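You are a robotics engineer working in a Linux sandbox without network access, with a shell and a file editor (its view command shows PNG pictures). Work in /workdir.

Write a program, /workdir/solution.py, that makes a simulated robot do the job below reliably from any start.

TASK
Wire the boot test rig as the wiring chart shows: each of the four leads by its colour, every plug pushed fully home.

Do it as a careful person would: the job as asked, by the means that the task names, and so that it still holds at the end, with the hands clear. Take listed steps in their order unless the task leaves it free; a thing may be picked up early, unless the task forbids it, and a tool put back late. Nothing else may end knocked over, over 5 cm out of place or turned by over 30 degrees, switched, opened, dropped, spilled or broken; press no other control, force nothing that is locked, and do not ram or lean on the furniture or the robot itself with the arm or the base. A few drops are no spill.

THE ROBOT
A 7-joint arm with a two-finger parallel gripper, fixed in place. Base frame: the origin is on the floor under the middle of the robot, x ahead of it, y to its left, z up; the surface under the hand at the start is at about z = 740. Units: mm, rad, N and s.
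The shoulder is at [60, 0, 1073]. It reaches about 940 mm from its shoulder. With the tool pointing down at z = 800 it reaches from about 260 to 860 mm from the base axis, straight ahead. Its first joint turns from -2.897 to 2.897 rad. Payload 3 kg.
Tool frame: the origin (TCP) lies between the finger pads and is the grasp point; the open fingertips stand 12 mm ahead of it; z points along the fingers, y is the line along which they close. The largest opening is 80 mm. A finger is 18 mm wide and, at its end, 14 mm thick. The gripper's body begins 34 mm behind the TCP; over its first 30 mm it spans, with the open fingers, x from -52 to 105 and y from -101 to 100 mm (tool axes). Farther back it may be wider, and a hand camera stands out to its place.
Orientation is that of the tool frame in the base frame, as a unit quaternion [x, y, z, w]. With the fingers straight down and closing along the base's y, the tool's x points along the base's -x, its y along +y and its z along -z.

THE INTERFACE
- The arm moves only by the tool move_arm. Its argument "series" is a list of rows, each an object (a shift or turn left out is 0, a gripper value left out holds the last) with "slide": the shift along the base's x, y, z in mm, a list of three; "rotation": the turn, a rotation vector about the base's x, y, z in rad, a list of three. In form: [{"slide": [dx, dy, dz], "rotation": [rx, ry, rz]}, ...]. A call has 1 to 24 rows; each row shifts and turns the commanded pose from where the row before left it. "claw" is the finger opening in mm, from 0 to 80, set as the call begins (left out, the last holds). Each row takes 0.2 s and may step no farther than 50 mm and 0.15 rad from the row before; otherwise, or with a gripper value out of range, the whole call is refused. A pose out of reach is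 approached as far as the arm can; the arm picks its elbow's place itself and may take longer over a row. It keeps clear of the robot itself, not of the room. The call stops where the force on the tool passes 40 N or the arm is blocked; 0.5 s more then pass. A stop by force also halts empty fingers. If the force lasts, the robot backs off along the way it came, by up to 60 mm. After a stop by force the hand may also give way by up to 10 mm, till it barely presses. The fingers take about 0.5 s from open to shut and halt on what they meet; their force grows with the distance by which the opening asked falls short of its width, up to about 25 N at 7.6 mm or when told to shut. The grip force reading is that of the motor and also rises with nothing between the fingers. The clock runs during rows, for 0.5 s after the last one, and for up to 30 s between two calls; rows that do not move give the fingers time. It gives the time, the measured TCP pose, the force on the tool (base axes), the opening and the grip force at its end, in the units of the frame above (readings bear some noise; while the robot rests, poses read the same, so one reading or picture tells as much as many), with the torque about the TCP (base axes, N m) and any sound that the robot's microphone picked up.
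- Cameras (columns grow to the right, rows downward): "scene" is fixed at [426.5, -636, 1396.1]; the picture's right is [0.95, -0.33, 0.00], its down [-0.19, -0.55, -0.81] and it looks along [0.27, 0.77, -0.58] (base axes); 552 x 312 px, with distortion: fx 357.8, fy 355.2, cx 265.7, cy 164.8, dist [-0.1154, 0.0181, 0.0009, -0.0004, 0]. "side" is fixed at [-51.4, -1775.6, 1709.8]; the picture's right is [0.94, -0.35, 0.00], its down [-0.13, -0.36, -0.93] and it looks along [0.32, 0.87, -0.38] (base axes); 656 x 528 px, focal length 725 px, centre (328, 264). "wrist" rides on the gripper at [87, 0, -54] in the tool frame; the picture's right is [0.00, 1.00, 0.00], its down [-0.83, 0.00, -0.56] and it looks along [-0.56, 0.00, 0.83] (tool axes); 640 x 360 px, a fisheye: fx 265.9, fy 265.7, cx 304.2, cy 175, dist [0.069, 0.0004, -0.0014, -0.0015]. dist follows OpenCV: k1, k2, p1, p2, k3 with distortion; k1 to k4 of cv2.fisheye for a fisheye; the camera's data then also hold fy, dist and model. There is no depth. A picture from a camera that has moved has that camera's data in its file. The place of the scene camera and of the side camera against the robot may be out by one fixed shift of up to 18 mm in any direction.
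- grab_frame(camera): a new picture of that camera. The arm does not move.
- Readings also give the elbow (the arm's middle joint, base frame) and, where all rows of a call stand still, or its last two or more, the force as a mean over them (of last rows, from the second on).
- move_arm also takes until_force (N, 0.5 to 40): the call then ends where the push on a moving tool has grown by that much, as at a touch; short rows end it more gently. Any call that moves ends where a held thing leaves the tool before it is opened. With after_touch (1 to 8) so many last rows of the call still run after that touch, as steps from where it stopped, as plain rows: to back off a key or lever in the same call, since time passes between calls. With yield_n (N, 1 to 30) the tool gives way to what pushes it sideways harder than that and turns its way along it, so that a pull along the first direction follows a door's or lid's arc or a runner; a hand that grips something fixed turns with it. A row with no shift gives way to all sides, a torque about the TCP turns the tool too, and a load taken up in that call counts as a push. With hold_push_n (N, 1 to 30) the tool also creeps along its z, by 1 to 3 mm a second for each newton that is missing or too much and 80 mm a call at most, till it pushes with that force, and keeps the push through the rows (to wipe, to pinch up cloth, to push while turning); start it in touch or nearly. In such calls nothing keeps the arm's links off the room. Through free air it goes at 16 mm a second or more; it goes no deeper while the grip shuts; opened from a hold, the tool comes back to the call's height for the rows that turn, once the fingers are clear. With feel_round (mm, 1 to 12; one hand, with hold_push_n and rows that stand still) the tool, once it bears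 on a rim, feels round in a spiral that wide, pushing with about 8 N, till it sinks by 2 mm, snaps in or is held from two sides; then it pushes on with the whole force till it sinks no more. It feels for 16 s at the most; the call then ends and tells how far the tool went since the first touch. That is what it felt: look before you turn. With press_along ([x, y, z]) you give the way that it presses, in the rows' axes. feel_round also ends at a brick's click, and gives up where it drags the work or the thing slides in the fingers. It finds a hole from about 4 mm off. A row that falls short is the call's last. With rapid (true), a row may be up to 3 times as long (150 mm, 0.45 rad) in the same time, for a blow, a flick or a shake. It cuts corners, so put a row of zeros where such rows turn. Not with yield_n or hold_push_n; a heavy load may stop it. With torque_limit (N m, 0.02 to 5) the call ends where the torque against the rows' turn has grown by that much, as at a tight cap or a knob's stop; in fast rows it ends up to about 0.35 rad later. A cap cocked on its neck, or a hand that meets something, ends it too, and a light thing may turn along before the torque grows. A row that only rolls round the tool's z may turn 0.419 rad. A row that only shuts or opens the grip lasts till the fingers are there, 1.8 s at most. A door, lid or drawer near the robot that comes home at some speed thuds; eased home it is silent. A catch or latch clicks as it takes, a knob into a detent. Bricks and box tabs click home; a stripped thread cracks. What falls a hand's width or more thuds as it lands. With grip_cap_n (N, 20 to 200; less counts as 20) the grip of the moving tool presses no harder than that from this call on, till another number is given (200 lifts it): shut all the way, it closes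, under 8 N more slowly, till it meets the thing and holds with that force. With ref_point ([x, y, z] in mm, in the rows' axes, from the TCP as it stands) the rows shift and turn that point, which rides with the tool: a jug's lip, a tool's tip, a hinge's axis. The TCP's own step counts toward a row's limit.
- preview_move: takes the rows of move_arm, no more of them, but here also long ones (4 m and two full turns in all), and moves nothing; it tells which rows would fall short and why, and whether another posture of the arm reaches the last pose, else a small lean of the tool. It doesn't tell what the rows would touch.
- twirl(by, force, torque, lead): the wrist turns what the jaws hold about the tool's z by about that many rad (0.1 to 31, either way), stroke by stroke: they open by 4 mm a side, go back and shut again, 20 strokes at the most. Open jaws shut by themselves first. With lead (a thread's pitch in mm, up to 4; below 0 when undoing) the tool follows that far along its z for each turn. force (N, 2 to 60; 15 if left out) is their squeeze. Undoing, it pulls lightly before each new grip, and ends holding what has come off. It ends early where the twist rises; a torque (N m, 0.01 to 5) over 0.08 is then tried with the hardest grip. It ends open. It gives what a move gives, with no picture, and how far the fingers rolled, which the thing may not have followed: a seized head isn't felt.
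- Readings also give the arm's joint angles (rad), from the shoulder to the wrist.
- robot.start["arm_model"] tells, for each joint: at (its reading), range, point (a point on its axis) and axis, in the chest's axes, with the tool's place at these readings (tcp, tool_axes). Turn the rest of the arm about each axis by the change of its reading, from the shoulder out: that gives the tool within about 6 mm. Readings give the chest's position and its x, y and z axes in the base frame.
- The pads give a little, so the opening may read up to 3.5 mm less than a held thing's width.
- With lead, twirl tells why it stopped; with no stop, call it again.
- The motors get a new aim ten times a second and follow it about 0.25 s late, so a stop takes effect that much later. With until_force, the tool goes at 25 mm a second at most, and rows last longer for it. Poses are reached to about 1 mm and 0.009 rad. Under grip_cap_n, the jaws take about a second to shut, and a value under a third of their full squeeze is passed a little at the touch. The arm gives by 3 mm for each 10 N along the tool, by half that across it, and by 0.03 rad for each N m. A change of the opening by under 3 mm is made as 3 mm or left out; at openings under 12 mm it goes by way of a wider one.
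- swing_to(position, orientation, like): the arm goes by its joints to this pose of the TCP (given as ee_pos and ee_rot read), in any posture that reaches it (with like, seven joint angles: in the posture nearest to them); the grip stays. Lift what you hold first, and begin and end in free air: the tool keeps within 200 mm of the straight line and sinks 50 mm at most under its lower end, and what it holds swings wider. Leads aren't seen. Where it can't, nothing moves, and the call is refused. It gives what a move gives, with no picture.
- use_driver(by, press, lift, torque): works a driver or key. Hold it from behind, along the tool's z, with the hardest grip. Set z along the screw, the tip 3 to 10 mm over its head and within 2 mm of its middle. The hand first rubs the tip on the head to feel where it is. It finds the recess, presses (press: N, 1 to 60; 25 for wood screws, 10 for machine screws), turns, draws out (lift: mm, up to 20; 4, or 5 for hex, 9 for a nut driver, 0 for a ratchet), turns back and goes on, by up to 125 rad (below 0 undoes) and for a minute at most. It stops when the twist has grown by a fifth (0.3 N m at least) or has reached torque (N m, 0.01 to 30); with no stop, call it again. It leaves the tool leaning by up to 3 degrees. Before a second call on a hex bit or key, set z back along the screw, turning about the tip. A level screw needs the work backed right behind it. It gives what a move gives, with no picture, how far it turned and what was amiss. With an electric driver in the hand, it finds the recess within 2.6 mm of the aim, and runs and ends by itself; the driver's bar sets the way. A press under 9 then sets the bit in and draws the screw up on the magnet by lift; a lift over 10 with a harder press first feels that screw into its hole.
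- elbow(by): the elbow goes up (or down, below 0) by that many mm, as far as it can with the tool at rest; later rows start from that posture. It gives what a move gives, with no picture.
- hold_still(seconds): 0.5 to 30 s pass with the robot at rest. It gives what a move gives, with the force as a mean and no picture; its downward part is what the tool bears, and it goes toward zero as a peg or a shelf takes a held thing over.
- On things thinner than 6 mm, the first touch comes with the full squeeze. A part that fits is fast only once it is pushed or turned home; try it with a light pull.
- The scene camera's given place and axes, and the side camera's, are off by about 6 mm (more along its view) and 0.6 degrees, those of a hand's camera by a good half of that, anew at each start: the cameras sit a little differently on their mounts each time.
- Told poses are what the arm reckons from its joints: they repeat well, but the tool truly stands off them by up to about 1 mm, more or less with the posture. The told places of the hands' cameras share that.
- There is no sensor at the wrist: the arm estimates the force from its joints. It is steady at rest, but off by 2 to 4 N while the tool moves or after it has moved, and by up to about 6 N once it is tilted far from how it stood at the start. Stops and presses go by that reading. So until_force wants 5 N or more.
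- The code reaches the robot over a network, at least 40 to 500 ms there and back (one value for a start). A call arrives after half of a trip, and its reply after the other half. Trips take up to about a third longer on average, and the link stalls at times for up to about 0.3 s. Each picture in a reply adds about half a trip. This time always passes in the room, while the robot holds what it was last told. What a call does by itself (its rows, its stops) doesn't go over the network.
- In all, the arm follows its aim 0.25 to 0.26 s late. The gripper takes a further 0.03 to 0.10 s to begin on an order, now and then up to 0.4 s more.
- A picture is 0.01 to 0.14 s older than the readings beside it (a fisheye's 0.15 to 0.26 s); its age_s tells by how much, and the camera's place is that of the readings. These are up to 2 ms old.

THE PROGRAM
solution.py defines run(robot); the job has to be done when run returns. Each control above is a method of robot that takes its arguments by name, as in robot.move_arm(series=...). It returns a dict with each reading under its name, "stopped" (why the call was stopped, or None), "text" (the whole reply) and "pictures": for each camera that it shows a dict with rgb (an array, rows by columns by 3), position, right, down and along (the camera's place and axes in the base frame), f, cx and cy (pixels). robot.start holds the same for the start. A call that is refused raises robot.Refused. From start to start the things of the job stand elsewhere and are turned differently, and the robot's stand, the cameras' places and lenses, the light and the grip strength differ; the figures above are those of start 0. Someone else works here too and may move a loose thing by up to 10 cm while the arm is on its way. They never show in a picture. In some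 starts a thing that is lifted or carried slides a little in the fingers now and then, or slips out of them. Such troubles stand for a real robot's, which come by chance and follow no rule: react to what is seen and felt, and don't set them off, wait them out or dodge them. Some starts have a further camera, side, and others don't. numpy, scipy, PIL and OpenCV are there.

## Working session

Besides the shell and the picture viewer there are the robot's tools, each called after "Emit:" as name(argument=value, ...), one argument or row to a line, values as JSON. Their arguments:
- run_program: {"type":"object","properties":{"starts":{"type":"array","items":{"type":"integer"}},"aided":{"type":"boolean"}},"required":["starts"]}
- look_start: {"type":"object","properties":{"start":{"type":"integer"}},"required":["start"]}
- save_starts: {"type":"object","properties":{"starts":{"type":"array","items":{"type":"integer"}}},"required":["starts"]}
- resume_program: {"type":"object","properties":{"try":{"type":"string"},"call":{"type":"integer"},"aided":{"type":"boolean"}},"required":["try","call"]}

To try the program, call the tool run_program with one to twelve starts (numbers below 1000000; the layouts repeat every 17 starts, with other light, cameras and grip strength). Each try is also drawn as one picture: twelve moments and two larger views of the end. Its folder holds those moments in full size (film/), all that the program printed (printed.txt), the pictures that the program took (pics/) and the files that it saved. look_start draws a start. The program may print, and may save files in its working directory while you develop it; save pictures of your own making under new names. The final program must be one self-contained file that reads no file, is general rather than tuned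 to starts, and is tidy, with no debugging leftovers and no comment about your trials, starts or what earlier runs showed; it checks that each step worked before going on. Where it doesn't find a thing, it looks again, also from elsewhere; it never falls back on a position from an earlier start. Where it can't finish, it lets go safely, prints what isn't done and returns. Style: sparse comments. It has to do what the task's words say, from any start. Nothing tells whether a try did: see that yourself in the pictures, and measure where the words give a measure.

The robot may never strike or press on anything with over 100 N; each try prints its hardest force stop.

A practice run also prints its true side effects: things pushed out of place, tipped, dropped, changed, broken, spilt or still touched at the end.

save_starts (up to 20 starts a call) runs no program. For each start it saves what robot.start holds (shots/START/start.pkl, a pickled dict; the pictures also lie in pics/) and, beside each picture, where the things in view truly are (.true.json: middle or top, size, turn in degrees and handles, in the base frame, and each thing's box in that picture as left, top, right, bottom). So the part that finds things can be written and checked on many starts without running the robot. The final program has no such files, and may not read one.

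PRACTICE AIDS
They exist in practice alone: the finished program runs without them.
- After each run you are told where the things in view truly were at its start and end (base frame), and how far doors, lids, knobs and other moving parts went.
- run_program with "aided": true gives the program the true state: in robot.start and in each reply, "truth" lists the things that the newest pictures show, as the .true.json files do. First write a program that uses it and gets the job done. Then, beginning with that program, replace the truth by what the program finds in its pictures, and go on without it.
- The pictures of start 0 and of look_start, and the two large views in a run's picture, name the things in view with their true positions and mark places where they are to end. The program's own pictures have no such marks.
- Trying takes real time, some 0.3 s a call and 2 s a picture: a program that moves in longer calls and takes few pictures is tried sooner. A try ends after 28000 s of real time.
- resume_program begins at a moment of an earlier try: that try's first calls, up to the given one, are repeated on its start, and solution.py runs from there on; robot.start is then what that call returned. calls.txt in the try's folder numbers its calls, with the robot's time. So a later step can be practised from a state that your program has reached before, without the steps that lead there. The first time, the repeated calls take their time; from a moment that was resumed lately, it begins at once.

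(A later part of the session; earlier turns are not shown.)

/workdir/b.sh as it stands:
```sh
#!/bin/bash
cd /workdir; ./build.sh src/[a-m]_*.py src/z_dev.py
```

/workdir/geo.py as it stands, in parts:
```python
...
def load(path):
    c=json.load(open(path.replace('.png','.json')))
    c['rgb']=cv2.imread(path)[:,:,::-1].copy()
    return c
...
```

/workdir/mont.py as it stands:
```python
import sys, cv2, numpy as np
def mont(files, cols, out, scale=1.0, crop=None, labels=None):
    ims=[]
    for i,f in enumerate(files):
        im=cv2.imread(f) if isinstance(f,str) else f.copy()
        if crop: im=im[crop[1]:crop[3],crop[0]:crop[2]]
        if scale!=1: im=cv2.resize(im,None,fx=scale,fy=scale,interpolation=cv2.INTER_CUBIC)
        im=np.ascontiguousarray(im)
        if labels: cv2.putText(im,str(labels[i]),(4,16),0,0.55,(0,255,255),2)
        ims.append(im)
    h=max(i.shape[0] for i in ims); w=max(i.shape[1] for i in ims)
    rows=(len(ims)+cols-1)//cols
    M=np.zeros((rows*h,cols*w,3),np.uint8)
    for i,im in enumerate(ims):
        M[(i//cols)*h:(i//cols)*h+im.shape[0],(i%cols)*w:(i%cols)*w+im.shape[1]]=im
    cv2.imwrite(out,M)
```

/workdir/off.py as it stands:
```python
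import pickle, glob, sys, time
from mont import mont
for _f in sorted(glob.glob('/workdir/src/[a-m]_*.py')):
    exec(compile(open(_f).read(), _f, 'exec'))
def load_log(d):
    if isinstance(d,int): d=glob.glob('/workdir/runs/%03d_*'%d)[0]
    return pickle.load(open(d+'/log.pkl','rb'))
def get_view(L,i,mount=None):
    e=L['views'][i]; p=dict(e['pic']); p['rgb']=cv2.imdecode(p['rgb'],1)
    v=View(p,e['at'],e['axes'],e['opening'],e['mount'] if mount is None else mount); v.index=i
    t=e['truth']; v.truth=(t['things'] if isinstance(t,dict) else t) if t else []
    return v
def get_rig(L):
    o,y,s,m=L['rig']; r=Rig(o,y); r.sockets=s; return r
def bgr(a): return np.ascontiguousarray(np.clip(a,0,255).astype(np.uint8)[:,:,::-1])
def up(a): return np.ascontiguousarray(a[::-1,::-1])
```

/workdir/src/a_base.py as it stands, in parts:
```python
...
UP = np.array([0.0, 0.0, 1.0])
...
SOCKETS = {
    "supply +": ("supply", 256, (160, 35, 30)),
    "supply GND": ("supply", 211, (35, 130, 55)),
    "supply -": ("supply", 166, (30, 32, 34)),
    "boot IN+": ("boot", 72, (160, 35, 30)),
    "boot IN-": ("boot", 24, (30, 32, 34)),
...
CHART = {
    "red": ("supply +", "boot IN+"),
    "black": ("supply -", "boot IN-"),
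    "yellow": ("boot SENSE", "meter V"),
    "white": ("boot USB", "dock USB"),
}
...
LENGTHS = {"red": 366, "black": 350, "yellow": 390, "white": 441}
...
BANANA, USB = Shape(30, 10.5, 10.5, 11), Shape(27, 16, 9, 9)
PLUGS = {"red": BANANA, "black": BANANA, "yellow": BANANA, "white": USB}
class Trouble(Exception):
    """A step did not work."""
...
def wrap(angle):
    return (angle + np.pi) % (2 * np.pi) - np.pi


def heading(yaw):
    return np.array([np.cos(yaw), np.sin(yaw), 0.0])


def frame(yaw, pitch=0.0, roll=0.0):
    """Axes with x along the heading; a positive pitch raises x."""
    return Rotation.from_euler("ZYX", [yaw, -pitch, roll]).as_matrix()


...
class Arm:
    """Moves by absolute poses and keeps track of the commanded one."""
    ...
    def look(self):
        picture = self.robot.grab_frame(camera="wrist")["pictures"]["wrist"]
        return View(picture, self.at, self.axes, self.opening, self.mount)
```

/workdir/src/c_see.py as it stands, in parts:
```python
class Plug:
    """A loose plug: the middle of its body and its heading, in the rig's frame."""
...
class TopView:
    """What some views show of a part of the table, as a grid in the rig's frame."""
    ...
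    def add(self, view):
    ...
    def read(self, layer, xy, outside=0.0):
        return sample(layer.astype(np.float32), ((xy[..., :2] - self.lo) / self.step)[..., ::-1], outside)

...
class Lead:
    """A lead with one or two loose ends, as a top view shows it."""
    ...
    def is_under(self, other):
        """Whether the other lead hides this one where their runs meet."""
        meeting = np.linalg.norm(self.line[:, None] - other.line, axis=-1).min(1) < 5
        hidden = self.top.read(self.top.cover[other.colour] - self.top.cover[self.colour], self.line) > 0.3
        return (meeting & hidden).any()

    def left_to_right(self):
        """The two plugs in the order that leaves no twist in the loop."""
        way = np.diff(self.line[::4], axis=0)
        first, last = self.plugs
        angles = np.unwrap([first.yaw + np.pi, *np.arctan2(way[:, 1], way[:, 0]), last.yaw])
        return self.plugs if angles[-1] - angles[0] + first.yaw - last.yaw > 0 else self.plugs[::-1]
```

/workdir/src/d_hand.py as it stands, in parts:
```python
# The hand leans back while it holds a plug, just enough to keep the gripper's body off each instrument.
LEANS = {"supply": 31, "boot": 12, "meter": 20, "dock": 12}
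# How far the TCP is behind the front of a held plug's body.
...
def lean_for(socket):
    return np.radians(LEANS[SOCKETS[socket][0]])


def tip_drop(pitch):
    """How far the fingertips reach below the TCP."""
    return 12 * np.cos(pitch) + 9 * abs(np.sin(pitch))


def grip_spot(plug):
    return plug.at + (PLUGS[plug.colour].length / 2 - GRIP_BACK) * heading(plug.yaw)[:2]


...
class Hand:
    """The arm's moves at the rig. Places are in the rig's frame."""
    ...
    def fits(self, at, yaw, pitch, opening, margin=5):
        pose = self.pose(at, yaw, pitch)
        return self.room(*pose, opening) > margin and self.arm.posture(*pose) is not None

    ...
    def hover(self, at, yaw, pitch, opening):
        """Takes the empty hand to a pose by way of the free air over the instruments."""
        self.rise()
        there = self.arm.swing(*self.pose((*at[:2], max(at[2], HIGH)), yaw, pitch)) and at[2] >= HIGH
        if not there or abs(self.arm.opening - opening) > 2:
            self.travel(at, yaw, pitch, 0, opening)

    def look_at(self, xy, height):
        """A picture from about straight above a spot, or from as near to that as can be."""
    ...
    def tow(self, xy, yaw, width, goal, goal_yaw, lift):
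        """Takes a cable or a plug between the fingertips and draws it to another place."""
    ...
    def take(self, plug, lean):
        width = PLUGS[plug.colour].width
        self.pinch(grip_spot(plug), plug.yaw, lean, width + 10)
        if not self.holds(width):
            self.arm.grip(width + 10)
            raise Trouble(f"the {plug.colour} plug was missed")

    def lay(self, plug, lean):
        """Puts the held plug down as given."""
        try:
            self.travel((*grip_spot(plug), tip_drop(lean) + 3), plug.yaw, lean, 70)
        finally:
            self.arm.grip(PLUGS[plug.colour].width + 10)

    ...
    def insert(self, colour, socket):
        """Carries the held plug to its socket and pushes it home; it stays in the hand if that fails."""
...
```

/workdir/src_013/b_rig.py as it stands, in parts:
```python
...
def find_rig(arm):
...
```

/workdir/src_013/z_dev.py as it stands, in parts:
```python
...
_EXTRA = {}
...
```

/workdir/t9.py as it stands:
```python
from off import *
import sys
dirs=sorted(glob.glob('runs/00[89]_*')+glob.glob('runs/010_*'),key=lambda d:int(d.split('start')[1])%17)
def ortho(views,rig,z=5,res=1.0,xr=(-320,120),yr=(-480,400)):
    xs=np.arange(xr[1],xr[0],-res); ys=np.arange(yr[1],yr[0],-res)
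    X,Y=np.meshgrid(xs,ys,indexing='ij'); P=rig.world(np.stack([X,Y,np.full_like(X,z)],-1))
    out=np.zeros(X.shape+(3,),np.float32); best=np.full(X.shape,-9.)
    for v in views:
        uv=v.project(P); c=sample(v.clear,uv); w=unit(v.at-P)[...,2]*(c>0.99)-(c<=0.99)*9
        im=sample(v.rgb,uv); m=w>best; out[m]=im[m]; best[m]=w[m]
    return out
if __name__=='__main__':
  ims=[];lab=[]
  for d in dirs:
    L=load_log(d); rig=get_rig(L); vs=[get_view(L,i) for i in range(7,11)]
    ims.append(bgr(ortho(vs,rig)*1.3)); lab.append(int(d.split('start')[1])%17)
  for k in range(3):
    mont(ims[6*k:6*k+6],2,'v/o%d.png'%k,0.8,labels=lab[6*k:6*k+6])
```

```bash
cd /workdir && sed -i 's/"meter": 20/"meter": 21/' src/d_hand.py && cat > src/e_job.py <<'E'
# How far a wired lead's loop stands out from the panels, with room to spare.
LOOP_DEPTH = 150.0
CABLE_WIDTH = 3.8
STATIONS = [(-150, -430), (-150, -200), (-150, 20), (-150, 260), (-320, 260), (-320, -70), (-320, -400)]


def finger_room(top, filled, xy, yaw, width, reach):
    """Whether the table is bare where the fingers come down on both sides of something that wide."""
    u, v = np.meshgrid(np.arange(-11, 13, 2.0), np.arange(width / 2 + 4, width / 2 + reach, 1.5))
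    spots = np.stack([np.append(u, u), np.append(v, -v)], -1) @ frame(yaw)[:2, :2].T + xy
    return top.read(filled, spots).sum() < 3


def overlap(colour, points):
    """How far these points have to go back to be clear of that colour's loop."""
    left, right = (SOCKETS[name][1] for name in CHART[colour])
    x, y = np.atleast_2d(points).T
    return max(np.max(x[(y < left + 40) & (y > right - 40)], initial=-1e3) + LOOP_DEPTH, 0)


class Job:
    """Chooses and makes one step after another, each from fresh pictures."""

    def __init__(self, hand):
        self.hand = hand
        self.top = None
        self.leads = {}
        self.expected = {}
        # Failed attempts at each socket, and steps since the last plug went in.
        self.setbacks = dict.fromkeys(SOCKETS, 0)
        self.idle = 0
        self.chance = np.random.default_rng(0)

    def open_sockets(self, colour):
        return [name for name in CHART[colour] if name not in self.hand.seated]

    def with_open(self, count):
        return [colour for colour in CHART if len(self.open_sockets(colour)) == count]

    def under_loops(self, points):
        return max((overlap(colour, points) for colour in self.with_open(0)), default=0)

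    def whim(self):
        """A cost that grows while nothing is gained, so that the same move isn't made over and over."""
        return 25 * max(self.idle - 3, 0) * self.chance.random()

    def observe(self, colours):
        """Looks where the leads are expected, and then all over until each is seen whole."""
        self.top = top = TopView(self.hand.rig, (-470, -640), (110, 500), 1.0)
        stations, self.leads = list(STATIONS), {}
        while missing := [c for c in colours if c not in self.leads or not self.leads[c].whole]:
            hints = [c for c in missing if c in self.expected]
            if hints:
                spot = self.expected.pop(min(hints, key=lambda c: abs(self.expected[c][1] - self.hand.at[1])))
            elif stations:
                spot = stations.pop(np.linalg.norm(stations - self.hand.at[:2], axis=1).argmin())
            else:
                break
            top.add(self.hand.look_at(spot, 260))
            self.leads = {c: Lead(top, c, len(self.open_sockets(c))) for c in colours}
            for lead in self.leads.values():
                # From far to one side the picture is too coarse to go by.
                lead.whole = lead.whole and np.percentile(top.read(top.sums[0], lead.line), 15) > 1e-4
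        self.leads = {c: lead for c, lead in self.leads.items() if lead.line is not None}
        for colour, lead in self.leads.items():
            self.expected[colour] = (lead.line.min(0) + lead.line.max(0)) / 2 - [15, 0]

    def can_take(self, top, filled, plug, socket):
        width, spot, lean = PLUGS[plug.colour].width, grip_spot(plug), lean_for(socket)
        return (finger_room(top, filled, spot, plug.yaw, width, 19)
                and self.hand.fits((*spot, tip_drop(lean)), plug.yaw, lean, width + 10, 4))

    def body_grips(self, plug):
        """Places, headings and widths for the fingers on a plug; at a pinch they may land on a loose cable."""
        width = PLUGS[plug.colour].width
        for harmless in ([], self.with_open(2)):
            filled = self.top.filled(CHART, harmless)
            for along in (0, 7, -7):
                xy = plug.at + along * heading(plug.yaw)[:2]
                if finger_room(self.top, filled, xy, plug.yaw, width, 21):
                    yield xy, plug.yaw, width

    def cable_grips(self, lead, order):
        filled = self.top.filled(CHART)
        for i in order:
            xy, way = lead.line[i], lead.line[i + 4] - lead.line[i - 4]
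            yaw = np.arctan2(way[1], way[0])
            mat = self.top.read(self.top.mat, xy + np.outer([0, -22, 22], heading(yaw + np.pi / 2)[:2]))
            if mat.max() - mat[0] < 0.7 and finger_room(self.top, filled, xy, yaw, CABLE_WIDTH + 2, 21):
                yield xy, yaw, CABLE_WIDTH

    def try_tow(self, grip, goal, turn, lift):
        """Makes the move with the hand either way round; False if neither fits."""
        xy, yaw, width = grip
        for start in sorted(wrap(yaw + np.array([0, np.pi])), key=lambda a: abs(a + turn / 2 - 0.3)):
            if (abs(start + turn) < 3 and self.hand.fits((*xy, 12), start, 0.0, width + 14)
                    and self.hand.fits((*goal, 14), start + turn, 0.0, width + 14)):
                dbg("   TOW", xy, np.degrees(start), width, goal, np.degrees(turn))
                self.hand.tow(xy, start, width, goal, start + turn, lift)
                return True
        return False

    def pull_back(self, lead, by):
        """Draws a loose lead away from the panels by the middle of its cable."""
        count = len(lead.line)
        rest = ndimage.distance_transform_edt(~self.top.filled([c for c in self.with_open(2) if c != lead.colour]
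                                                               or [lead.colour]))
        home = np.mean([SOCKETS[name][1] for name in CHART[lead.colour]]) - lead.line[:, 1].mean()

        def cost(shift):
            crowding = np.maximum(40 - self.top.read(rest, lead.line[[0, -1]] + shift, 40), 0).sum()
            return 2 * (by + shift[0]) + crowding + 0.3 * abs(shift[1]) + 0.2 * abs(shift[1] - home) + self.whim()

        order = sorted(range(22, count - 22, 3), key=lambda i: abs(i - count / 2) + self.whim() / 2)
        for grip in self.cable_grips(lead, order):
            back = min(by, 440 + grip[0][0])
            shifts = [back * np.array([-a, b]) for a in (1, 0.8, 0.6) for b in (0, -0.25, 0.25, -0.5, 0.5)]
            for shift in sorted(shifts, key=cost):
                if shift[0] < -20 and self.try_tow(grip, grip[0] + shift, 0.0, 5):
                    dbg("   PULL", lead.colour, by, shift)
                    self.expected[lead.colour] += shift
                    return
        raise Trouble(f"no room to pull the {lead.colour} lead back")

    def free_places(self, lead, plug, socket):
        """Places where a plug could lie and be taken from, the handiest first."""
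        side = 1 if socket == CHART[lead.colour][0] else -1
        fixed = [np.array([-15, SOCKETS[n][1]]) for n in CHART[lead.colour] if n in self.hand.seated]
        mate = (fixed + [p.at for p in lead.plugs if p is not plug] + [plug.at - [0, 100 * side]])[0]
        options = []
        for at in map(np.array, itertools.product(range(-270, -70, 15), range(-480, 380, 15))):
            span = np.linalg.norm(at - mate)
            excess = max(span - LENGTHS[lead.colour] + 130, 0)
            if side * (at - mate)[1] > 60 and not (fixed and excess) and self.under_loops(at) == 0:
                cost = np.linalg.norm(at - plug.at) + 0.7 * np.linalg.norm(at - [-110, SOCKETS[socket][1]])
                # The cable's spring splays a plug the more, the farther it lies from its mate.
                splay = side * np.radians(np.clip(0.4 * (span - 100), 0, 60))
                options.append((cost + excess + self.whim(), *at, splay))
        filled = self.top.filled([c for c in CHART if c != lead.colour]) | ~self.top.seen
        near = ndimage.maximum_filter(filled, 15)
        for _, x, y, yaw in sorted(options):
            place = Plug(lead.colour, (x, y), yaw, 0)
            bed = place.at + np.linspace(-40, 30, 15)[:, None] * heading(yaw)[:2]
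            if np.linalg.norm(place.at - plug.at) > 30 and not self.top.read(near, bed).any():
                turned = [Plug(lead.colour, place.at - [10, 0], yaw + turn, 0) for turn in (-0.3, 0.3)]
                if all(self.can_take(self.top, filled, p, socket) for p in (place, *turned)):
                    yield place

    def shift_plug(self, lead, plug, socket):
        """Moves a plug that can't be taken to a better place, by its body or else by the cable."""
        order = np.arange(22, min(len(lead.line) - 5, 100), 3)
        order = order if plug is lead.plugs[0] else len(lead.line) - 1 - order
        grips = [*itertools.islice(self.body_grips(plug), 2), *self.cable_grips(lead, order)]
        if self.setbacks[socket] > 3:
            self.chance.shuffle(grips)
        places = list(itertools.islice(self.free_places(lead, plug, socket), 6))
        for grip, place in itertools.product(grips, places):
            turn = wrap(place.yaw - plug.yaw) if np.linalg.norm(grip[0] - plug.at) < 70 else 0.0
            if self.try_tow(grip, place.at + frame(turn)[:2, :2] @ (grip[0] - plug.at), turn, 20):
                dbg("   SHIFT", lead.colour, place.at, np.degrees(place.yaw))
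                self.expected[lead.colour] += (place.at - plug.at) / 2
                return
        self.pull_back(lead, 60)

    def next_lead(self):
        """A lead that lies on top, those in the middle of the mat first."""
        def rank(lead):
            others = [o for o in self.leads.values() if o is not lead]
            return (sum(lead.is_under(o) for o in others), lead.colour in ("black", "yellow"),
                    sum(overlap(lead.colour, o.line) > 0 for o in others))
        return min(self.leads.values(), key=rank)

    def ends(self, lead):
        """The plugs with their sockets, first the one whose move disturbs the other least."""
        if len(lead.plugs) == 1:
            return [(lead.plugs[0], self.open_sockets(lead.colour)[0])]
        plugs, sockets = lead.left_to_right(), CHART[lead.colour]
        spreads = [(SOCKETS[sockets[i]][1] - plugs[1 - i].at[1]) * (1, -1)[i] for i in (0, 1)]
        uncrossed = [i for i in np.argsort(spreads) if spreads[i] > 55] or [np.argmax(spreads)]
        return [(plugs[i], sockets[i]) for i in uncrossed]

    def plug_in(self, lead, plug, socket):
        hand, lean = self.hand, lean_for(socket)
        top = TopView(hand.rig, plug.at - 75, plug.at + 75, 0.5).add(hand.look_at(plug.at, 165))
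        found = [p for p in top.plugs(lead.colour) if np.linalg.norm(p.at - plug.at) < 18]
        if not found or abs(wrap(found[0].yaw - plug.yaw)) > 0.5:
            raise Trouble(f"the {lead.colour} plug is no longer where it was seen")
        if not self.can_take(top, top.filled(CHART), found[0], socket):
            return self.shift_plug(lead, plug, socket)
        dbg("   TAKE", lead.colour, found[0].at, np.degrees(found[0].yaw), found[0].score, "to", socket)
        hand.take(found[0], lean)
        self.expected[lead.colour] = (self.expected[lead.colour] + [-150, SOCKETS[socket][1]]) / 2
        try:
            if back := self.under_loops(plug.at + 26 * heading(plug.yaw)[:2]):
                hand.arm.shift(3 * UP - back * hand.ahead, step=15)
            hand.insert(lead.colour, socket)
        except Trouble:
            if hand.arm.opening > 1:
                hand.lay(next(self.free_places(lead, plug, socket), plug), lean)
            raise
        self.idle = 0

    def wire_end(self, lead):
        """Plugs in an end of the lead, or moves one so that it can be taken next time."""
        ends, filled = self.ends(lead), self.top.filled(CHART)
        ready = [(p, s) for p, s in ends if self.setbacks[s] % 3 < 2 and self.can_take(self.top, filled, p, s)]
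        plug, socket = (ready or ends)[0]
        self.setbacks[socket] += 1
        if ready:
            self.plug_in(lead, plug, socket)
        else:
            self.shift_plug(lead, plug, socket)
            self.setbacks[socket] += -self.setbacks[socket] % 3

    def step(self):
        self.idle += 1
        self.observe(self.with_open(1) or self.with_open(2))
        dbg("STATE t", self.hand.arm.reading["time"], len(self.hand.seated), {c[0]: ([(*p.at.round().astype(int).tolist(), round(np.degrees(p.yaw)), round(float(p.score), 2)) for p in l.plugs], 2 * len(l.line), bool(l.whole)) for c, l in self.leads.items()})
        if not self.leads:
            raise Trouble("no loose lead is seen")
        lead = self.next_lead()
        if self.with_open(1):
            return self.wire_end(lead) if lead.plugs else self.pull_back(lead, 50)
        for other in self.leads.values():
            if other is not lead and overlap(lead.colour, other.line) > 0:
                return self.pull_back(other, overlap(lead.colour, other.line) + 50)
        front = lead.line[:, 0].max()
        if self.under_loops(lead.line) > 0:
            return self.pull_back(lead, self.under_loops(lead.line) + 45)
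        if not lead.whole or len(lead.plugs) < 2:
            return self.pull_back(lead, max(front + 120, 60))
        # The plug that waits has to stay clear of the seated one and within the hand's reach.
        if any(p.at[0] > -70 for p in lead.plugs if p is not self.ends(lead)[0][0]) or front > -45:
            return self.pull_back(lead, front + 115)
        self.wire_end(lead)


def run(robot):
    arm = Arm(robot)
    rig = find_rig(arm)
    _EXTRA['rig'] = (rig.origin, rig.yaw, rig.sockets, arm.mount)
    job = Job(Hand(arm, rig))
    troubles = 0
    while len(job.hand.seated) < 8 and job.idle < 7:
        try:
            job.step()
        except Trouble as trouble:
            troubles += 1
            dbg("   TROUBLE", trouble)
    for y in (211, 48, -48, -222, -340):
        job.hand.hover((19, y, 150), 0, np.radians(-4), 80)
        arm.look()
    print(len(job.hand.seated), troubles)
E
cat > st.sh <<'E'
#!/bin/bash
# brief log of runs: st.sh 013 [width]
for d in /workdir/runs/$1*; do echo "== ${d##*/} $(cat $d/printed.txt | tail -3 | tr '\n' ' ') $(tail -1 $d/out.txt)"; if [ -n "$2" ]; then grep -v '^      \|^   touch \|^real' $d/out.txt | cut -c1-${2}; else grep 'TROUBLE\|FEEL\|SHIFT\|Error\|CHECK\|pop' $d/out.txt | cut -c1-120; fi; done
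E
./b.sh; nproc; cat > t18.py <<'E'
# offline planner on saved states
from t9 import *
class R: 
    start=pickle.load(open('shots/1/start.pkl','rb'))
    def grab_frame(s,camera): return s.start
arm=Arm(R())
def dbg(*a): print(*[np.round(x,1) if isinstance(x,(np.ndarray,float)) else x for x in a])
import off; off.dbg=dbg
def plan(d,idx,seated):
    L=load_log(glob.glob('runs/'+d)[0]); rig=get_rig(L); n=len(L['views'])
    h=Hand(arm,rig); h.seated=set(seated); job=Job(h)
    def observe(colours):
        job.top=T=TopView(rig,(-470,-640),(110,500),1.)
        for i in idx: T.add(get_view(L,i%n))
        job.leads={c:Lead(T,c,len(job.open_sockets(c))) for c in colours}
        job.leads={c:l for c,l in job.leads.items() if l.line is not None}
        job.expected={c:np.zeros(2) for c in colours}
    job.observe=observe; h.tow=lambda *a:None
    job.plug_in=lambda l,p,s:print('   PLUG',l.colour,p.at.round(),s)
    t=time.time()
    try: job.step()
    except Trouble as e: print('TROUBLE',e)
    print('   %.1fs'%(time.time()-t))
if __name__=='__main__':
    plan('013_start0',[-5,-6],['dock USB'])
    plan('013_start4',[-5,-6],[*CHART['black'],*CHART['yellow']])
    plan('013_start9',[-5,-6],['supply +'])
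    plan('013_start1',[-5,-6],[*CHART['black'],*CHART['red'],*CHART['white']])
E
python3 t18.py
```

```text
2
STATE t 0.0 1 {'w': ([(-250, -26, 106, 0.67)], 446, True)}
   TOW [-250.2  -26.5] 106.0 16 [-150.  -60.] -46.0
   SHIFT white [-150.  -60.] 60.0
   1.6s
STATE t 0.0 4 {'r': ([(-230, -68, -2, 0.77), (-209, 52, -7, 0.76)], 366, True), 'w': ([(-201, -57, -4, 0.82), (-246, -223, -1, 0.65)], 438, True)}
   PLUG white [-246. -223.] dock USB
   1.3s
STATE t 0.0 1 {'r': ([(-188, 134, -45, 0.64)], 366, True)}
   PLUG red [-188.  134.] boot IN+
   1.5s
STATE t 0.0 6 {'y': ([(-252, -241, 30, 0.9), (-207, -339, 43, 0.67)], 382, True)}
   PLUG yellow [-252. -241.] boot SENSE
   0.8s
```

Emit:
run_program(
  starts=[0,1,4,9,2,3,5,6],
  aided=true,
)

```text
start 0: the program crashed; ended at 595 s after 311 calls; force stops 2, the hardest at 40 N; side effects: none; picture: runs/014_start0/film.png
truly, at the start (base frame, mm): red lead middle [618.0, 177.0, 744.0]; red plug middle [727.0, 216.0, 747.0], turned -104.0 degrees; red plug middle [695.0, 90.0, 747.0], turned -104.0 degrees; black lead middle [644.0, 306.0, 744.0]; black plug middle [720.0, 383.0, 747.0], turned -75.0 degrees; black plug middle [748.0, 277.0, 747.0], turned -75.0 degrees; yellow lead middle [708.0, -152.0, 744.0]; yellow plug middle [838.0, -121.0, 747.0], turned -119.0 degrees; yellow plug middle [765.0, -249.0, 747.0], turned -119.0 degrees; white lead middle [570.0, 2.0, 744.0]; white plug middle [619.0, 135.0, 747.0], turned -65.0 degrees; white plug middle [705.0, -45.0, 746.0], turned -65.0 degrees
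truly, at the end (base frame, mm): red lead middle [678.0, 319.0, 770.0]; red plug middle [767.0, 410.0, 784.0], turned -90.0 degrees; red plug middle [767.0, 227.0, 784.0], turned -90.0 degrees; black lead middle [678.0, 250.0, 767.0]; black plug middle [767.0, 320.0, 784.0], turned -91.0 degrees; black plug middle [767.0, 179.0, 784.0], turned -90.0 degrees; yellow lead middle [678.0, 18.0, 762.0]; yellow plug middle [767.0, 131.0, 784.0], turned -90.0 degrees; yellow plug middle [767.0, -67.0, 784.0], turned -90.0 degrees; white lead middle [676.0, -51.0, 767.0]; white plug middle [765.0, 83.0, 785.0], turned -90.0 degrees; white plug middle [764.0, -185.0, 782.0], turned -91.0 degrees; heat tape roll middle [1015.0, 620.0, 750.0], turned -90.0 degrees
Traceback (most recent call last):
  File "solution.py", line 1088, in run
    _run(robot)
    ~~~~^^^^^^^
  File "solution.py", line 1048, in run
    job.hand.hover((19, y, 150), 0, np.radians(-4), 80)
    ~~~~~~~~~~~~~~^^^^^^^^^^^^^^^^^^^^^^^^^^^^^^^^^^^^^
  File "solution.py", line 716, in hover
    self.travel(at, yaw, pitch, 0, opening)
    ~~~~~~~~~~~^^^^^^^^^^^^^^^^^^^^^^^^^^^^
  File "solution.py", line 703, in travel
    raise Trouble("a move was stopped or fell short")
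<run_path>.Trouble: a move was stopped or fell short

start 1: the program crashed; ended at 448 s after 206 calls; force stops 0; side effects: none; picture: runs/014_start1/film.png
truly, at the start (base frame, mm): red lead middle [558.0, 347.0, 744.0]; red plug middle [668.0, 384.0, 747.0], turned -106.0 degrees; red plug middle [633.0, 259.0, 747.0], turned -106.0 degrees; black lead middle [524.0, 501.0, 744.0]; black plug middle [622.0, 547.0, 747.0], turned -96.0 degrees; black plug middle [611.0, 437.0, 747.0], turned -96.0 degrees; yellow lead middle [580.0, -28.0, 744.0]; yellow plug middle [661.0, 65.0, 747.0], turned -78.0 degrees; yellow plug middle [693.0, -81.0, 747.0], turned -78.0 degrees; white lead middle [504.0, 236.0, 744.0]; white plug middle [613.0, 327.0, 746.0], turned -95.0 degrees; white plug middle [597.0, 128.0, 746.0], turned -95.0 degrees
truly, at the end (base frame, mm): red lead middle [628.0, 420.0, 768.0]; red plug middle [717.0, 510.0, 784.0], turned -91.0 degrees; red plug middle [717.0, 327.0, 784.0], turned -90.0 degrees; black lead middle [627.0, 349.0, 769.0]; black plug middle [717.0, 420.0, 784.0], turned -90.0 degrees; black plug middle [717.0, 279.0, 784.0], turned -90.0 degrees; yellow lead middle [626.0, 132.0, 766.0]; yellow plug middle [717.0, 231.0, 784.0], turned -90.0 degrees; yellow plug middle [717.0, 33.0, 784.0], turned -90.0 degrees; white lead middle [628.0, 49.0, 763.0]; white plug middle [715.0, 183.0, 784.0], turned -90.0 degrees; white plug middle [715.0, -85.0, 784.0], turned -90.0 degrees; heat tape roll middle [965.0, 720.0, 750.0], turned -90.0 degrees
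Traceback (most recent call last):
  File "solution.py", line 1088, in run
    _run(robot)
    ~~~~^^^^^^^
  File "solution.py", line 1048, in run
    job.hand.hover((19, y, 150), 0, np.radians(-4), 80)
    ~~~~~~~~~~~~~~^^^^^^^^^^^^^^^^^^^^^^^^^^^^^^^^^^^^^
  File "solution.py", line 716, in hover
    self.travel(at, yaw, pitch, 0, opening)
    ~~~~~~~~~~~^^^^^^^^^^^^^^^^^^^^^^^^^^^^
  File "solution.py", line 703, in travel
    raise Trouble("a move was stopped or fell short")
<run_path>.Trouble: a move was stopped or fell short

start 4: the program crashed; ended at 327 s after 191 calls; force stops 0; side effects: none; picture: runs/014_start4/film.png
truly, at the start (base frame, mm): red lead middle [567.0, 255.0, 744.0]; red plug middle [670.0, 310.0, 747.0], turned -96.0 degrees; red plug middle [656.0, 181.0, 747.0], turned -96.0 degrees; black lead middle [574.0, 462.0, 744.0]; black plug middle [683.0, 460.0, 747.0], turned -121.0 degrees; black plug middle [626.0, 366.0, 747.0], turned -121.0 degrees; yellow lead middle [579.0, -2.0, 745.0]; yellow plug middle [641.0, 106.0, 747.0], turned -66.0 degrees; yellow plug middle [699.0, -31.0, 747.0], turned -66.0 degrees; white lead middle [549.0, 123.0, 745.0]; white plug middle [649.0, 226.0, 746.0], turned -88.0 degrees; white plug middle [653.0, 26.0, 746.0], turned -88.0 degrees
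truly, at the end (base frame, mm): red lead middle [408.0, 305.0, 743.0]; red plug middle [528.0, 358.0, 747.0], turned -101.0 degrees; red plug middle [450.0, 173.0, 745.0], turned -133.0 degrees; black lead middle [627.0, 350.0, 769.0]; black plug middle [717.0, 420.0, 784.0], turned -91.0 degrees; black plug middle [717.0, 279.0, 784.0], turned -90.0 degrees; yellow lead middle [626.0, 133.0, 766.0]; yellow plug middle [717.0, 231.0, 784.0], turned -90.0 degrees; yellow plug middle [717.0, 33.0, 784.0], turned -91.0 degrees; white lead middle [385.0, 67.0, 743.0]; white plug middle [412.0, 195.0, 749.0], turned -59.0 degrees; white plug middle [527.0, 58.0, 746.0], turned -53.0 degrees
Traceback (most recent call last):
  File "solution.py", line 1088, in run
    _run(robot)
    ~~~~^^^^^^^
  File "solution.py", line 1048, in run
    job.hand.hover((19, y, 150), 0, np.radians(-4), 80)
    ~~~~~~~~~~~~~~^^^^^^^^^^^^^^^^^^^^^^^^^^^^^^^^^^^^^
  File "solution.py", line 713, in hover
    self.rise()
    ~~~~~~~~~^^
  File "solution.py", line 709, in rise
    raise Trouble("the hand could not rise")
<run_path>.Trouble: the hand could not rise

start 9: the program crashed; ended at 582 s after 310 calls; force stops 1, the hardest at 40 N; side effects: none; picture: runs/014_start9/film.png
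truly, at the start (base frame, mm): red lead middle [592.0, 199.0, 745.0]; red plug middle [670.0, 285.0, 747.0], turned -76.0 degrees; red plug middle [701.0, 159.0, 747.0], turned -76.0 degrees; black lead middle [554.0, 491.0, 744.0]; black plug middle [634.0, 565.0, 747.0], turned -77.0 degrees; black plug middle [658.0, 457.0, 747.0], turned -77.0 degrees; yellow lead middle [668.0, -203.0, 744.0]; yellow plug middle [706.0, -85.0, 747.0], turned -55.0 degrees; yellow plug middle [792.0, -208.0, 747.0], turned -55.0 degrees; white lead middle [528.0, 132.0, 744.0]; white plug middle [626.0, 235.0, 746.0], turned -88.0 degrees; white plug middle [633.0, 35.0, 746.0], turned -88.0 degrees
truly, at the end (base frame, mm): red lead middle [628.0, 419.0, 768.0]; red plug middle [717.0, 510.0, 784.0], turned -90.0 degrees; red plug middle [717.0, 327.0, 784.0], turned -90.0 degrees; black lead middle [627.0, 350.0, 769.0]; black plug middle [717.0, 420.0, 784.0], turned -91.0 degrees; black plug middle [717.0, 279.0, 784.0], turned -90.0 degrees; yellow lead middle [626.0, 128.0, 764.0]; yellow plug middle [717.0, 231.0, 784.0], turned -90.0 degrees; yellow plug middle [717.0, 33.0, 784.0], turned -90.0 degrees; white lead middle [573.0, 152.0, 754.0]; white plug middle [715.0, 183.0, 784.0], turned -90.0 degrees; white plug middle [623.0, 30.0, 746.0], turned -119.0 degrees; heat tape roll middle [965.0, 720.0, 750.0], turned -90.0 degrees
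Traceback (most recent call last):
  File "solution.py", line 1088, in run
    _run(robot)
    ~~~~^^^^^^^
  File "solution.py", line 1048, in run
    job.hand.hover((19, y, 150), 0, np.radians(-4), 80)
    ~~~~~~~~~~~~~~^^^^^^^^^^^^^^^^^^^^^^^^^^^^^^^^^^^^^
  File "solution.py", line 716, in hover
    self.travel(at, yaw, pitch, 0, opening)
    ~~~~~~~~~~~^^^^^^^^^^^^^^^^^^^^^^^^^^^^
  File "solution.py", line 703, in travel
    raise Trouble("a move was stopped or fell short")
<run_path>.Trouble: a move was stopped or fell short

start 2: the program crashed; ended at 371 s after 195 calls; force stops 0; side effects: none; picture: runs/014_start2/film.png
truly, at the start (base frame, mm): red lead middle [516.0, 309.0, 744.0]; red plug middle [582.0, 405.0, 747.0], turned -69.0 degrees; red plug middle [629.0, 283.0, 747.0], turned -69.0 degrees; black lead middle [544.0, 498.0, 744.0]; black plug middle [600.0, 591.0, 747.0], turned -61.0 degrees; black plug middle [652.0, 495.0, 747.0], turned -61.0 degrees; yellow lead middle [605.0, -95.0, 744.0]; yellow plug middle [685.0, 0.0, 747.0], turned -77.0 degrees; yellow plug middle [718.0, -146.0, 747.0], turned -77.0 degrees; white lead middle [485.0, 229.0, 744.0]; white plug middle [588.0, 328.0, 746.0], turned -91.0 degrees; white plug middle [586.0, 128.0, 746.0], turned -91.0 degrees
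truly, at the end (base frame, mm): red lead middle [628.0, 420.0, 768.0]; red plug middle [717.0, 510.0, 784.0], turned -91.0 degrees; red plug middle [717.0, 327.0, 784.0], turned -90.0 degrees; black lead middle [627.0, 350.0, 770.0]; black plug middle [717.0, 420.0, 784.0], turned -90.0 degrees; black plug middle [717.0, 279.0, 784.0], turned -90.0 degrees; yellow lead middle [626.0, 132.0, 766.0]; yellow plug middle [717.0, 231.0, 784.0], turned -90.0 degrees; yellow plug middle [717.0, 33.0, 784.0], turned -90.0 degrees; white lead middle [628.0, 49.0, 764.0]; white plug middle [715.0, 183.0, 784.0], turned -90.0 degrees; white plug middle [715.0, -85.0, 784.0], turned -90.0 degrees; heat tape roll middle [965.0, 720.0, 750.0], turned -90.0 degrees
Traceback (most recent call last):
  File "solution.py", line 1088, in run
    _run(robot)
    ~~~~^^^^^^^
  File "solution.py", line 1048, in run
    job.hand.hover((19, y, 150), 0, np.radians(-4), 80)
    ~~~~~~~~~~~~~~^^^^^^^^^^^^^^^^^^^^^^^^^^^^^^^^^^^^^
  File "solution.py", line 716, in hover
    self.travel(at, yaw, pitch, 0, opening)
    ~~~~~~~~~~~^^^^^^^^^^^^^^^^^^^^^^^^^^^^
  File "solution.py", line 703, in travel
    raise Trouble("a move was stopped or fell short")
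<run_path>.Trouble: a move was stopped or fell short

start 3: the program crashed; ended at 423 s after 220 calls; force stops 2, the hardest at 40 N; side effects: none; picture: runs/014_start3/film.png
truly, at the start (base frame, mm): red lead middle [560.0, 259.0, 746.0]; red plug middle [644.0, 337.0, 747.0], turned -81.0 degrees; red plug middle [667.0, 205.0, 747.0], turned -88.0 degrees; black lead middle [599.0, 508.0, 744.0]; black plug middle [681.0, 579.0, 746.0], turned -80.0 degrees; black plug middle [701.0, 470.0, 747.0], turned -80.0 degrees; yellow lead middle [576.0, -190.0, 744.0]; yellow plug middle [672.0, -112.0, 747.0], turned -88.0 degrees; yellow plug middle [677.0, -262.0, 747.0], turned -88.0 degrees; white lead middle [501.0, 228.0, 743.0]; white plug middle [625.0, 296.0, 746.0], turned -106.0 degrees; white plug middle [572.0, 103.0, 746.0], turned -105.0 degrees
truly, at the end (base frame, mm): red lead middle [628.0, 369.0, 768.0]; red plug middle [717.0, 460.0, 784.0], turned -90.0 degrees; red plug middle [717.0, 277.0, 784.0], turned -90.0 degrees; black lead middle [627.0, 300.0, 770.0]; black plug middle [717.0, 370.0, 784.0], turned -90.0 degrees; black plug middle [717.0, 229.0, 784.0], turned -90.0 degrees; yellow lead middle [626.0, 82.0, 766.0]; yellow plug middle [717.0, 181.0, 784.0], turned -90.0 degrees; yellow plug middle [717.0, -17.0, 784.0], turned -90.0 degrees; white lead middle [628.0, -1.0, 764.0]; white plug middle [715.0, 133.0, 784.0], turned -90.0 degrees; white plug middle [715.0, -135.0, 784.0], turned -90.0 degrees; heat tape roll middle [965.0, 670.0, 750.0], turned -90.0 degrees
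Traceback (most recent call last):
  File "solution.py", line 1088, in run
    _run(robot)
    ~~~~^^^^^^^
  File "solution.py", line 1048, in run
    job.hand.hover((19, y, 150), 0, np.radians(-4), 80)
    ~~~~~~~~~~~~~~^^^^^^^^^^^^^^^^^^^^^^^^^^^^^^^^^^^^^
  File "solution.py", line 716, in hover
    self.travel(at, yaw, pitch, 0, opening)
    ~~~~~~~~~~~^^^^^^^^^^^^^^^^^^^^^^^^^^^^
  File "solution.py", line 703, in travel
    raise Trouble("a move was stopped or fell short")
<run_path>.Trouble: a move was stopped or fell short

start 5: the program crashed; ended at 393 s after 220 calls; force stops 0; side effects: none; picture: runs/014_start5/film.png
truly, at the start (base frame, mm): red lead middle [558.0, 274.0, 744.0]; red plug middle [641.0, 355.0, 747.0], turned -80.0 degrees; red plug middle [664.0, 227.0, 747.0], turned -80.0 degrees; black lead middle [600.0, 478.0, 744.0]; black plug middle [680.0, 552.0, 747.0], turned -78.0 degrees; black plug middle [703.0, 445.0, 747.0], turned -78.0 degrees; yellow lead middle [462.0, -46.0, 744.0]; yellow plug middle [561.0, 32.0, 748.0], turned -86.0 degrees; yellow plug middle [562.0, -118.0, 747.0], turned -88.0 degrees; white lead middle [543.0, 34.0, 744.0]; white plug middle [607.0, 162.0, 746.0], turned -71.0 degrees; white plug middle [672.0, -28.0, 746.0], turned -71.0 degrees
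truly, at the end (base frame, mm): red lead middle [628.0, 369.0, 768.0]; red plug middle [717.0, 460.0, 784.0], turned -91.0 degrees; red plug middle [717.0, 277.0, 784.0], turned -90.0 degrees; black lead middle [627.0, 300.0, 769.0]; black plug middle [717.0, 370.0, 784.0], turned -91.0 degrees; black plug middle [717.0, 229.0, 784.0], turned -90.0 degrees; yellow lead middle [627.0, 82.0, 763.0]; yellow plug middle [717.0, 181.0, 784.0], turned -90.0 degrees; yellow plug middle [717.0, -17.0, 784.0], turned -90.0 degrees; white lead middle [626.0, -1.0, 767.0]; white plug middle [715.0, 133.0, 784.0], turned -90.0 degrees; white plug middle [715.0, -135.0, 783.0], turned -90.0 degrees; heat tape roll middle [965.0, 670.0, 750.0], turned -90.0 degrees
Traceback (most recent call last):
  File "solution.py", line 1088, in run
    _run(robot)
    ~~~~^^^^^^^
  File "solution.py", line 1048, in run
    job.hand.hover((19, y, 150), 0, np.radians(-4), 80)
    ~~~~~~~~~~~~~~^^^^^^^^^^^^^^^^^^^^^^^^^^^^^^^^^^^^^
  File "solution.py", line 716, in hover
    self.travel(at, yaw, pitch, 0, opening)
    ~~~~~~~~~~~^^^^^^^^^^^^^^^^^^^^^^^^^^^^
  File "solution.py", line 703, in travel
    raise Trouble("a move was stopped or fell short")
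<run_path>.Trouble: a move was stopped or fell short

start 6: the program crashed; ended at 456 s after 254 calls; force stops 0; side effects: none; picture: runs/014_start6/film.png
truly, at the start (base frame, mm): red lead middle [584.0, 140.0, 744.0]; red plug middle [691.0, 184.0, 747.0], turned -102.0 degrees; red plug middle [664.0, 57.0, 747.0], turned -102.0 degrees; black lead middle [688.0, 466.0, 744.0]; black plug middle [797.0, 473.0, 747.0], turned -116.0 degrees; black plug middle [748.0, 375.0, 747.0], turned -116.0 degrees; yellow lead middle [621.0, -238.0, 744.0]; yellow plug middle [723.0, -168.0, 747.0], turned -93.0 degrees; yellow plug middle [716.0, -318.0, 747.0], turned -93.0 degrees; white lead middle [545.0, 13.0, 744.0]; white plug middle [594.0, 148.0, 747.0], turned -63.0 degrees; white plug middle [679.0, -31.0, 746.0], turned -64.0 degrees
truly, at the end (base frame, mm): red lead middle [678.0, 319.0, 768.0]; red plug middle [767.0, 410.0, 784.0], turned -90.0 degrees; red plug middle [767.0, 227.0, 784.0], turned -90.0 degrees; black lead middle [677.0, 250.0, 769.0]; black plug middle [767.0, 320.0, 784.0], turned -91.0 degrees; black plug middle [767.0, 179.0, 784.0], turned -90.0 degrees; yellow lead middle [676.0, 32.0, 765.0]; yellow plug middle [767.0, 131.0, 784.0], turned -90.0 degrees; yellow plug middle [767.0, -67.0, 784.0], turned -90.0 degrees; white lead middle [678.0, -51.0, 765.0]; white plug middle [765.0, 83.0, 784.0], turned -90.0 degrees; white plug middle [765.0, -185.0, 784.0], turned -90.0 degrees; heat tape roll middle [1015.0, 620.0, 750.0], turned -90.0 degrees
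Traceback (most recent call last):
  File "solution.py", line 1088, in run
    _run(robot)
    ~~~~^^^^^^^
  File "solution.py", line 1048, in run
    job.hand.hover((19, y, 150), 0, np.radians(-4), 80)
    ~~~~~~~~~~~~~~^^^^^^^^^^^^^^^^^^^^^^^^^^^^^^^^^^^^^
  File "solution.py", line 716, in hover
    self.travel(at, yaw, pitch, 0, opening)
    ~~~~~~~~~~~^^^^^^^^^^^^^^^^^^^^^^^^^^^^
  File "solution.py", line 703, in travel
    raise Trouble("a move was stopped or fell short")
<run_path>.Trouble: a move was stopped or fell short
```

```bash
cd /workdir; ./st.sh 014 | grep -v '^Trouble\|raise\|run_path' | cut -c1-130; for s in 1 2; do grep 'move t\|swing t' runs/014_start$s/out.txt | tail -3 | cut -c1-330; done
```

```text
   SHIFT yellow [-225. -240.] 0.67
   FEEL yellow meter V False [ 2.74  0.76 -5.21]
   TROUBLE the yellow plug did not go into meter V
   SHIFT white [-195.  -90.] 60.0
   FEEL white boot USB True [9.45 0.28 0.22]
   FEEL red boot IN+ True [15.72  0.    2.72]
   SHIFT black [-165.  180.] 46.57
   FEEL black supply - True [10.88  0.4   0.78]
   SHIFT yellow [-150. -240.] -60.0
   SHIFT white [-195. -105.] -33.61
   FEEL black supply - True [11.26 -0.22  2.17]
   SHIFT yellow [-135. -135.] 22.65
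   TROUBLE the hand could not rise
   TROUBLE the hand could not rise
   TROUBLE the hand could not rise
   TROUBLE the hand could not rise
   TROUBLE the hand could not rise
   TROUBLE the hand could not rise
   SHIFT black [-165.  165.] 42.35
   SHIFT black [-180.  135.] 39.54
   SHIFT black [-165.  165.] 42.35
   SHIFT red [-150.   90.] 20.73
   FEEL black boot IN- True [11.91 -0.56  2.42]
   TROUBLE the lead was missed
   TROUBLE the lead was missed
   SHIFT black [-165.  180.] 46.57
   SHIFT red [-135.   75.] 28.71
   SHIFT red [-120.   45.] -54.27
      move t 405.4 [553.9, 59.8, 755.6] [-59.  -0.   0.] F [1.0, -0.8, -0.7] w 3.1 22.0 True {} ['heard: pop'] q [0.2, 0
   SHIFT yellow [-150. -240.] -60.0
   SHIFT yellow [-150. -195.] -47.15
   FEEL yellow meter V False [8.19 0.21 2.33]
   TROUBLE the yellow plug did not go into meter V
   SHIFT yellow [-150. -210.] -51.93
   SHIFT yellow [-150. -180.] -42.52
   SHIFT yellow [-150. -240.] -60.0
   FEEL yellow meter V True [12.49  0.21  0.53]
      move t 444.0 [659.9, 32.2, 927.2] [-0. 21.  0.] F [-0.6, -2.8, -1.3] w 22.9 0.2 True {} [] q [-0.3, 0.3, 0.3, 2.3, -0.3, 0.3, 0.3]
      swing t 444.0 [659.9, 32.2, 927.2] False q [-0.3, 0.3, 0.3, 2.3, -0.3, 0.3, 0.3]
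      move t 448.1 [741.9, 422.2, 896.2] [-0. -1.  0.] F [-2.1, -0.7, 1.6] w 80.1 0.1 False {'claw': 80.0} ['out of reach, approached as far as the arm can: row 12 (row 12: the arm is '] q [0.5, 1.3, 0.3, 0.5, -0.3, 1.4, 0.6]
      move t 367.1 [660.5, 32.7, 926.5] [-0. 21.  0.] F [0.7, 0.2, -1.3] w 22.4 0.1 True {} [] q [-0.2, 0.3, 0.3, 2.3, -0.3, 0.2, 0.3]
      swing t 367.1 [660.5, 32.7, 926.5] False q [-0.2, 0.3, 0.3, 2.3, -0.3, 0.2, 0.3]
      move t 370.8 [741.7, 423.3, 895.3] [-0. -1.  0.] F [1.1, -0.7, 1.0] w 79.9 0.0 False {'claw': 80.0} ['out of reach, approached as far as the arm can: row 12 (row 12: the arm is '] q [0.5, 1.3, 0.3, 0.5, -0.2, 1.4, 0.6]
```

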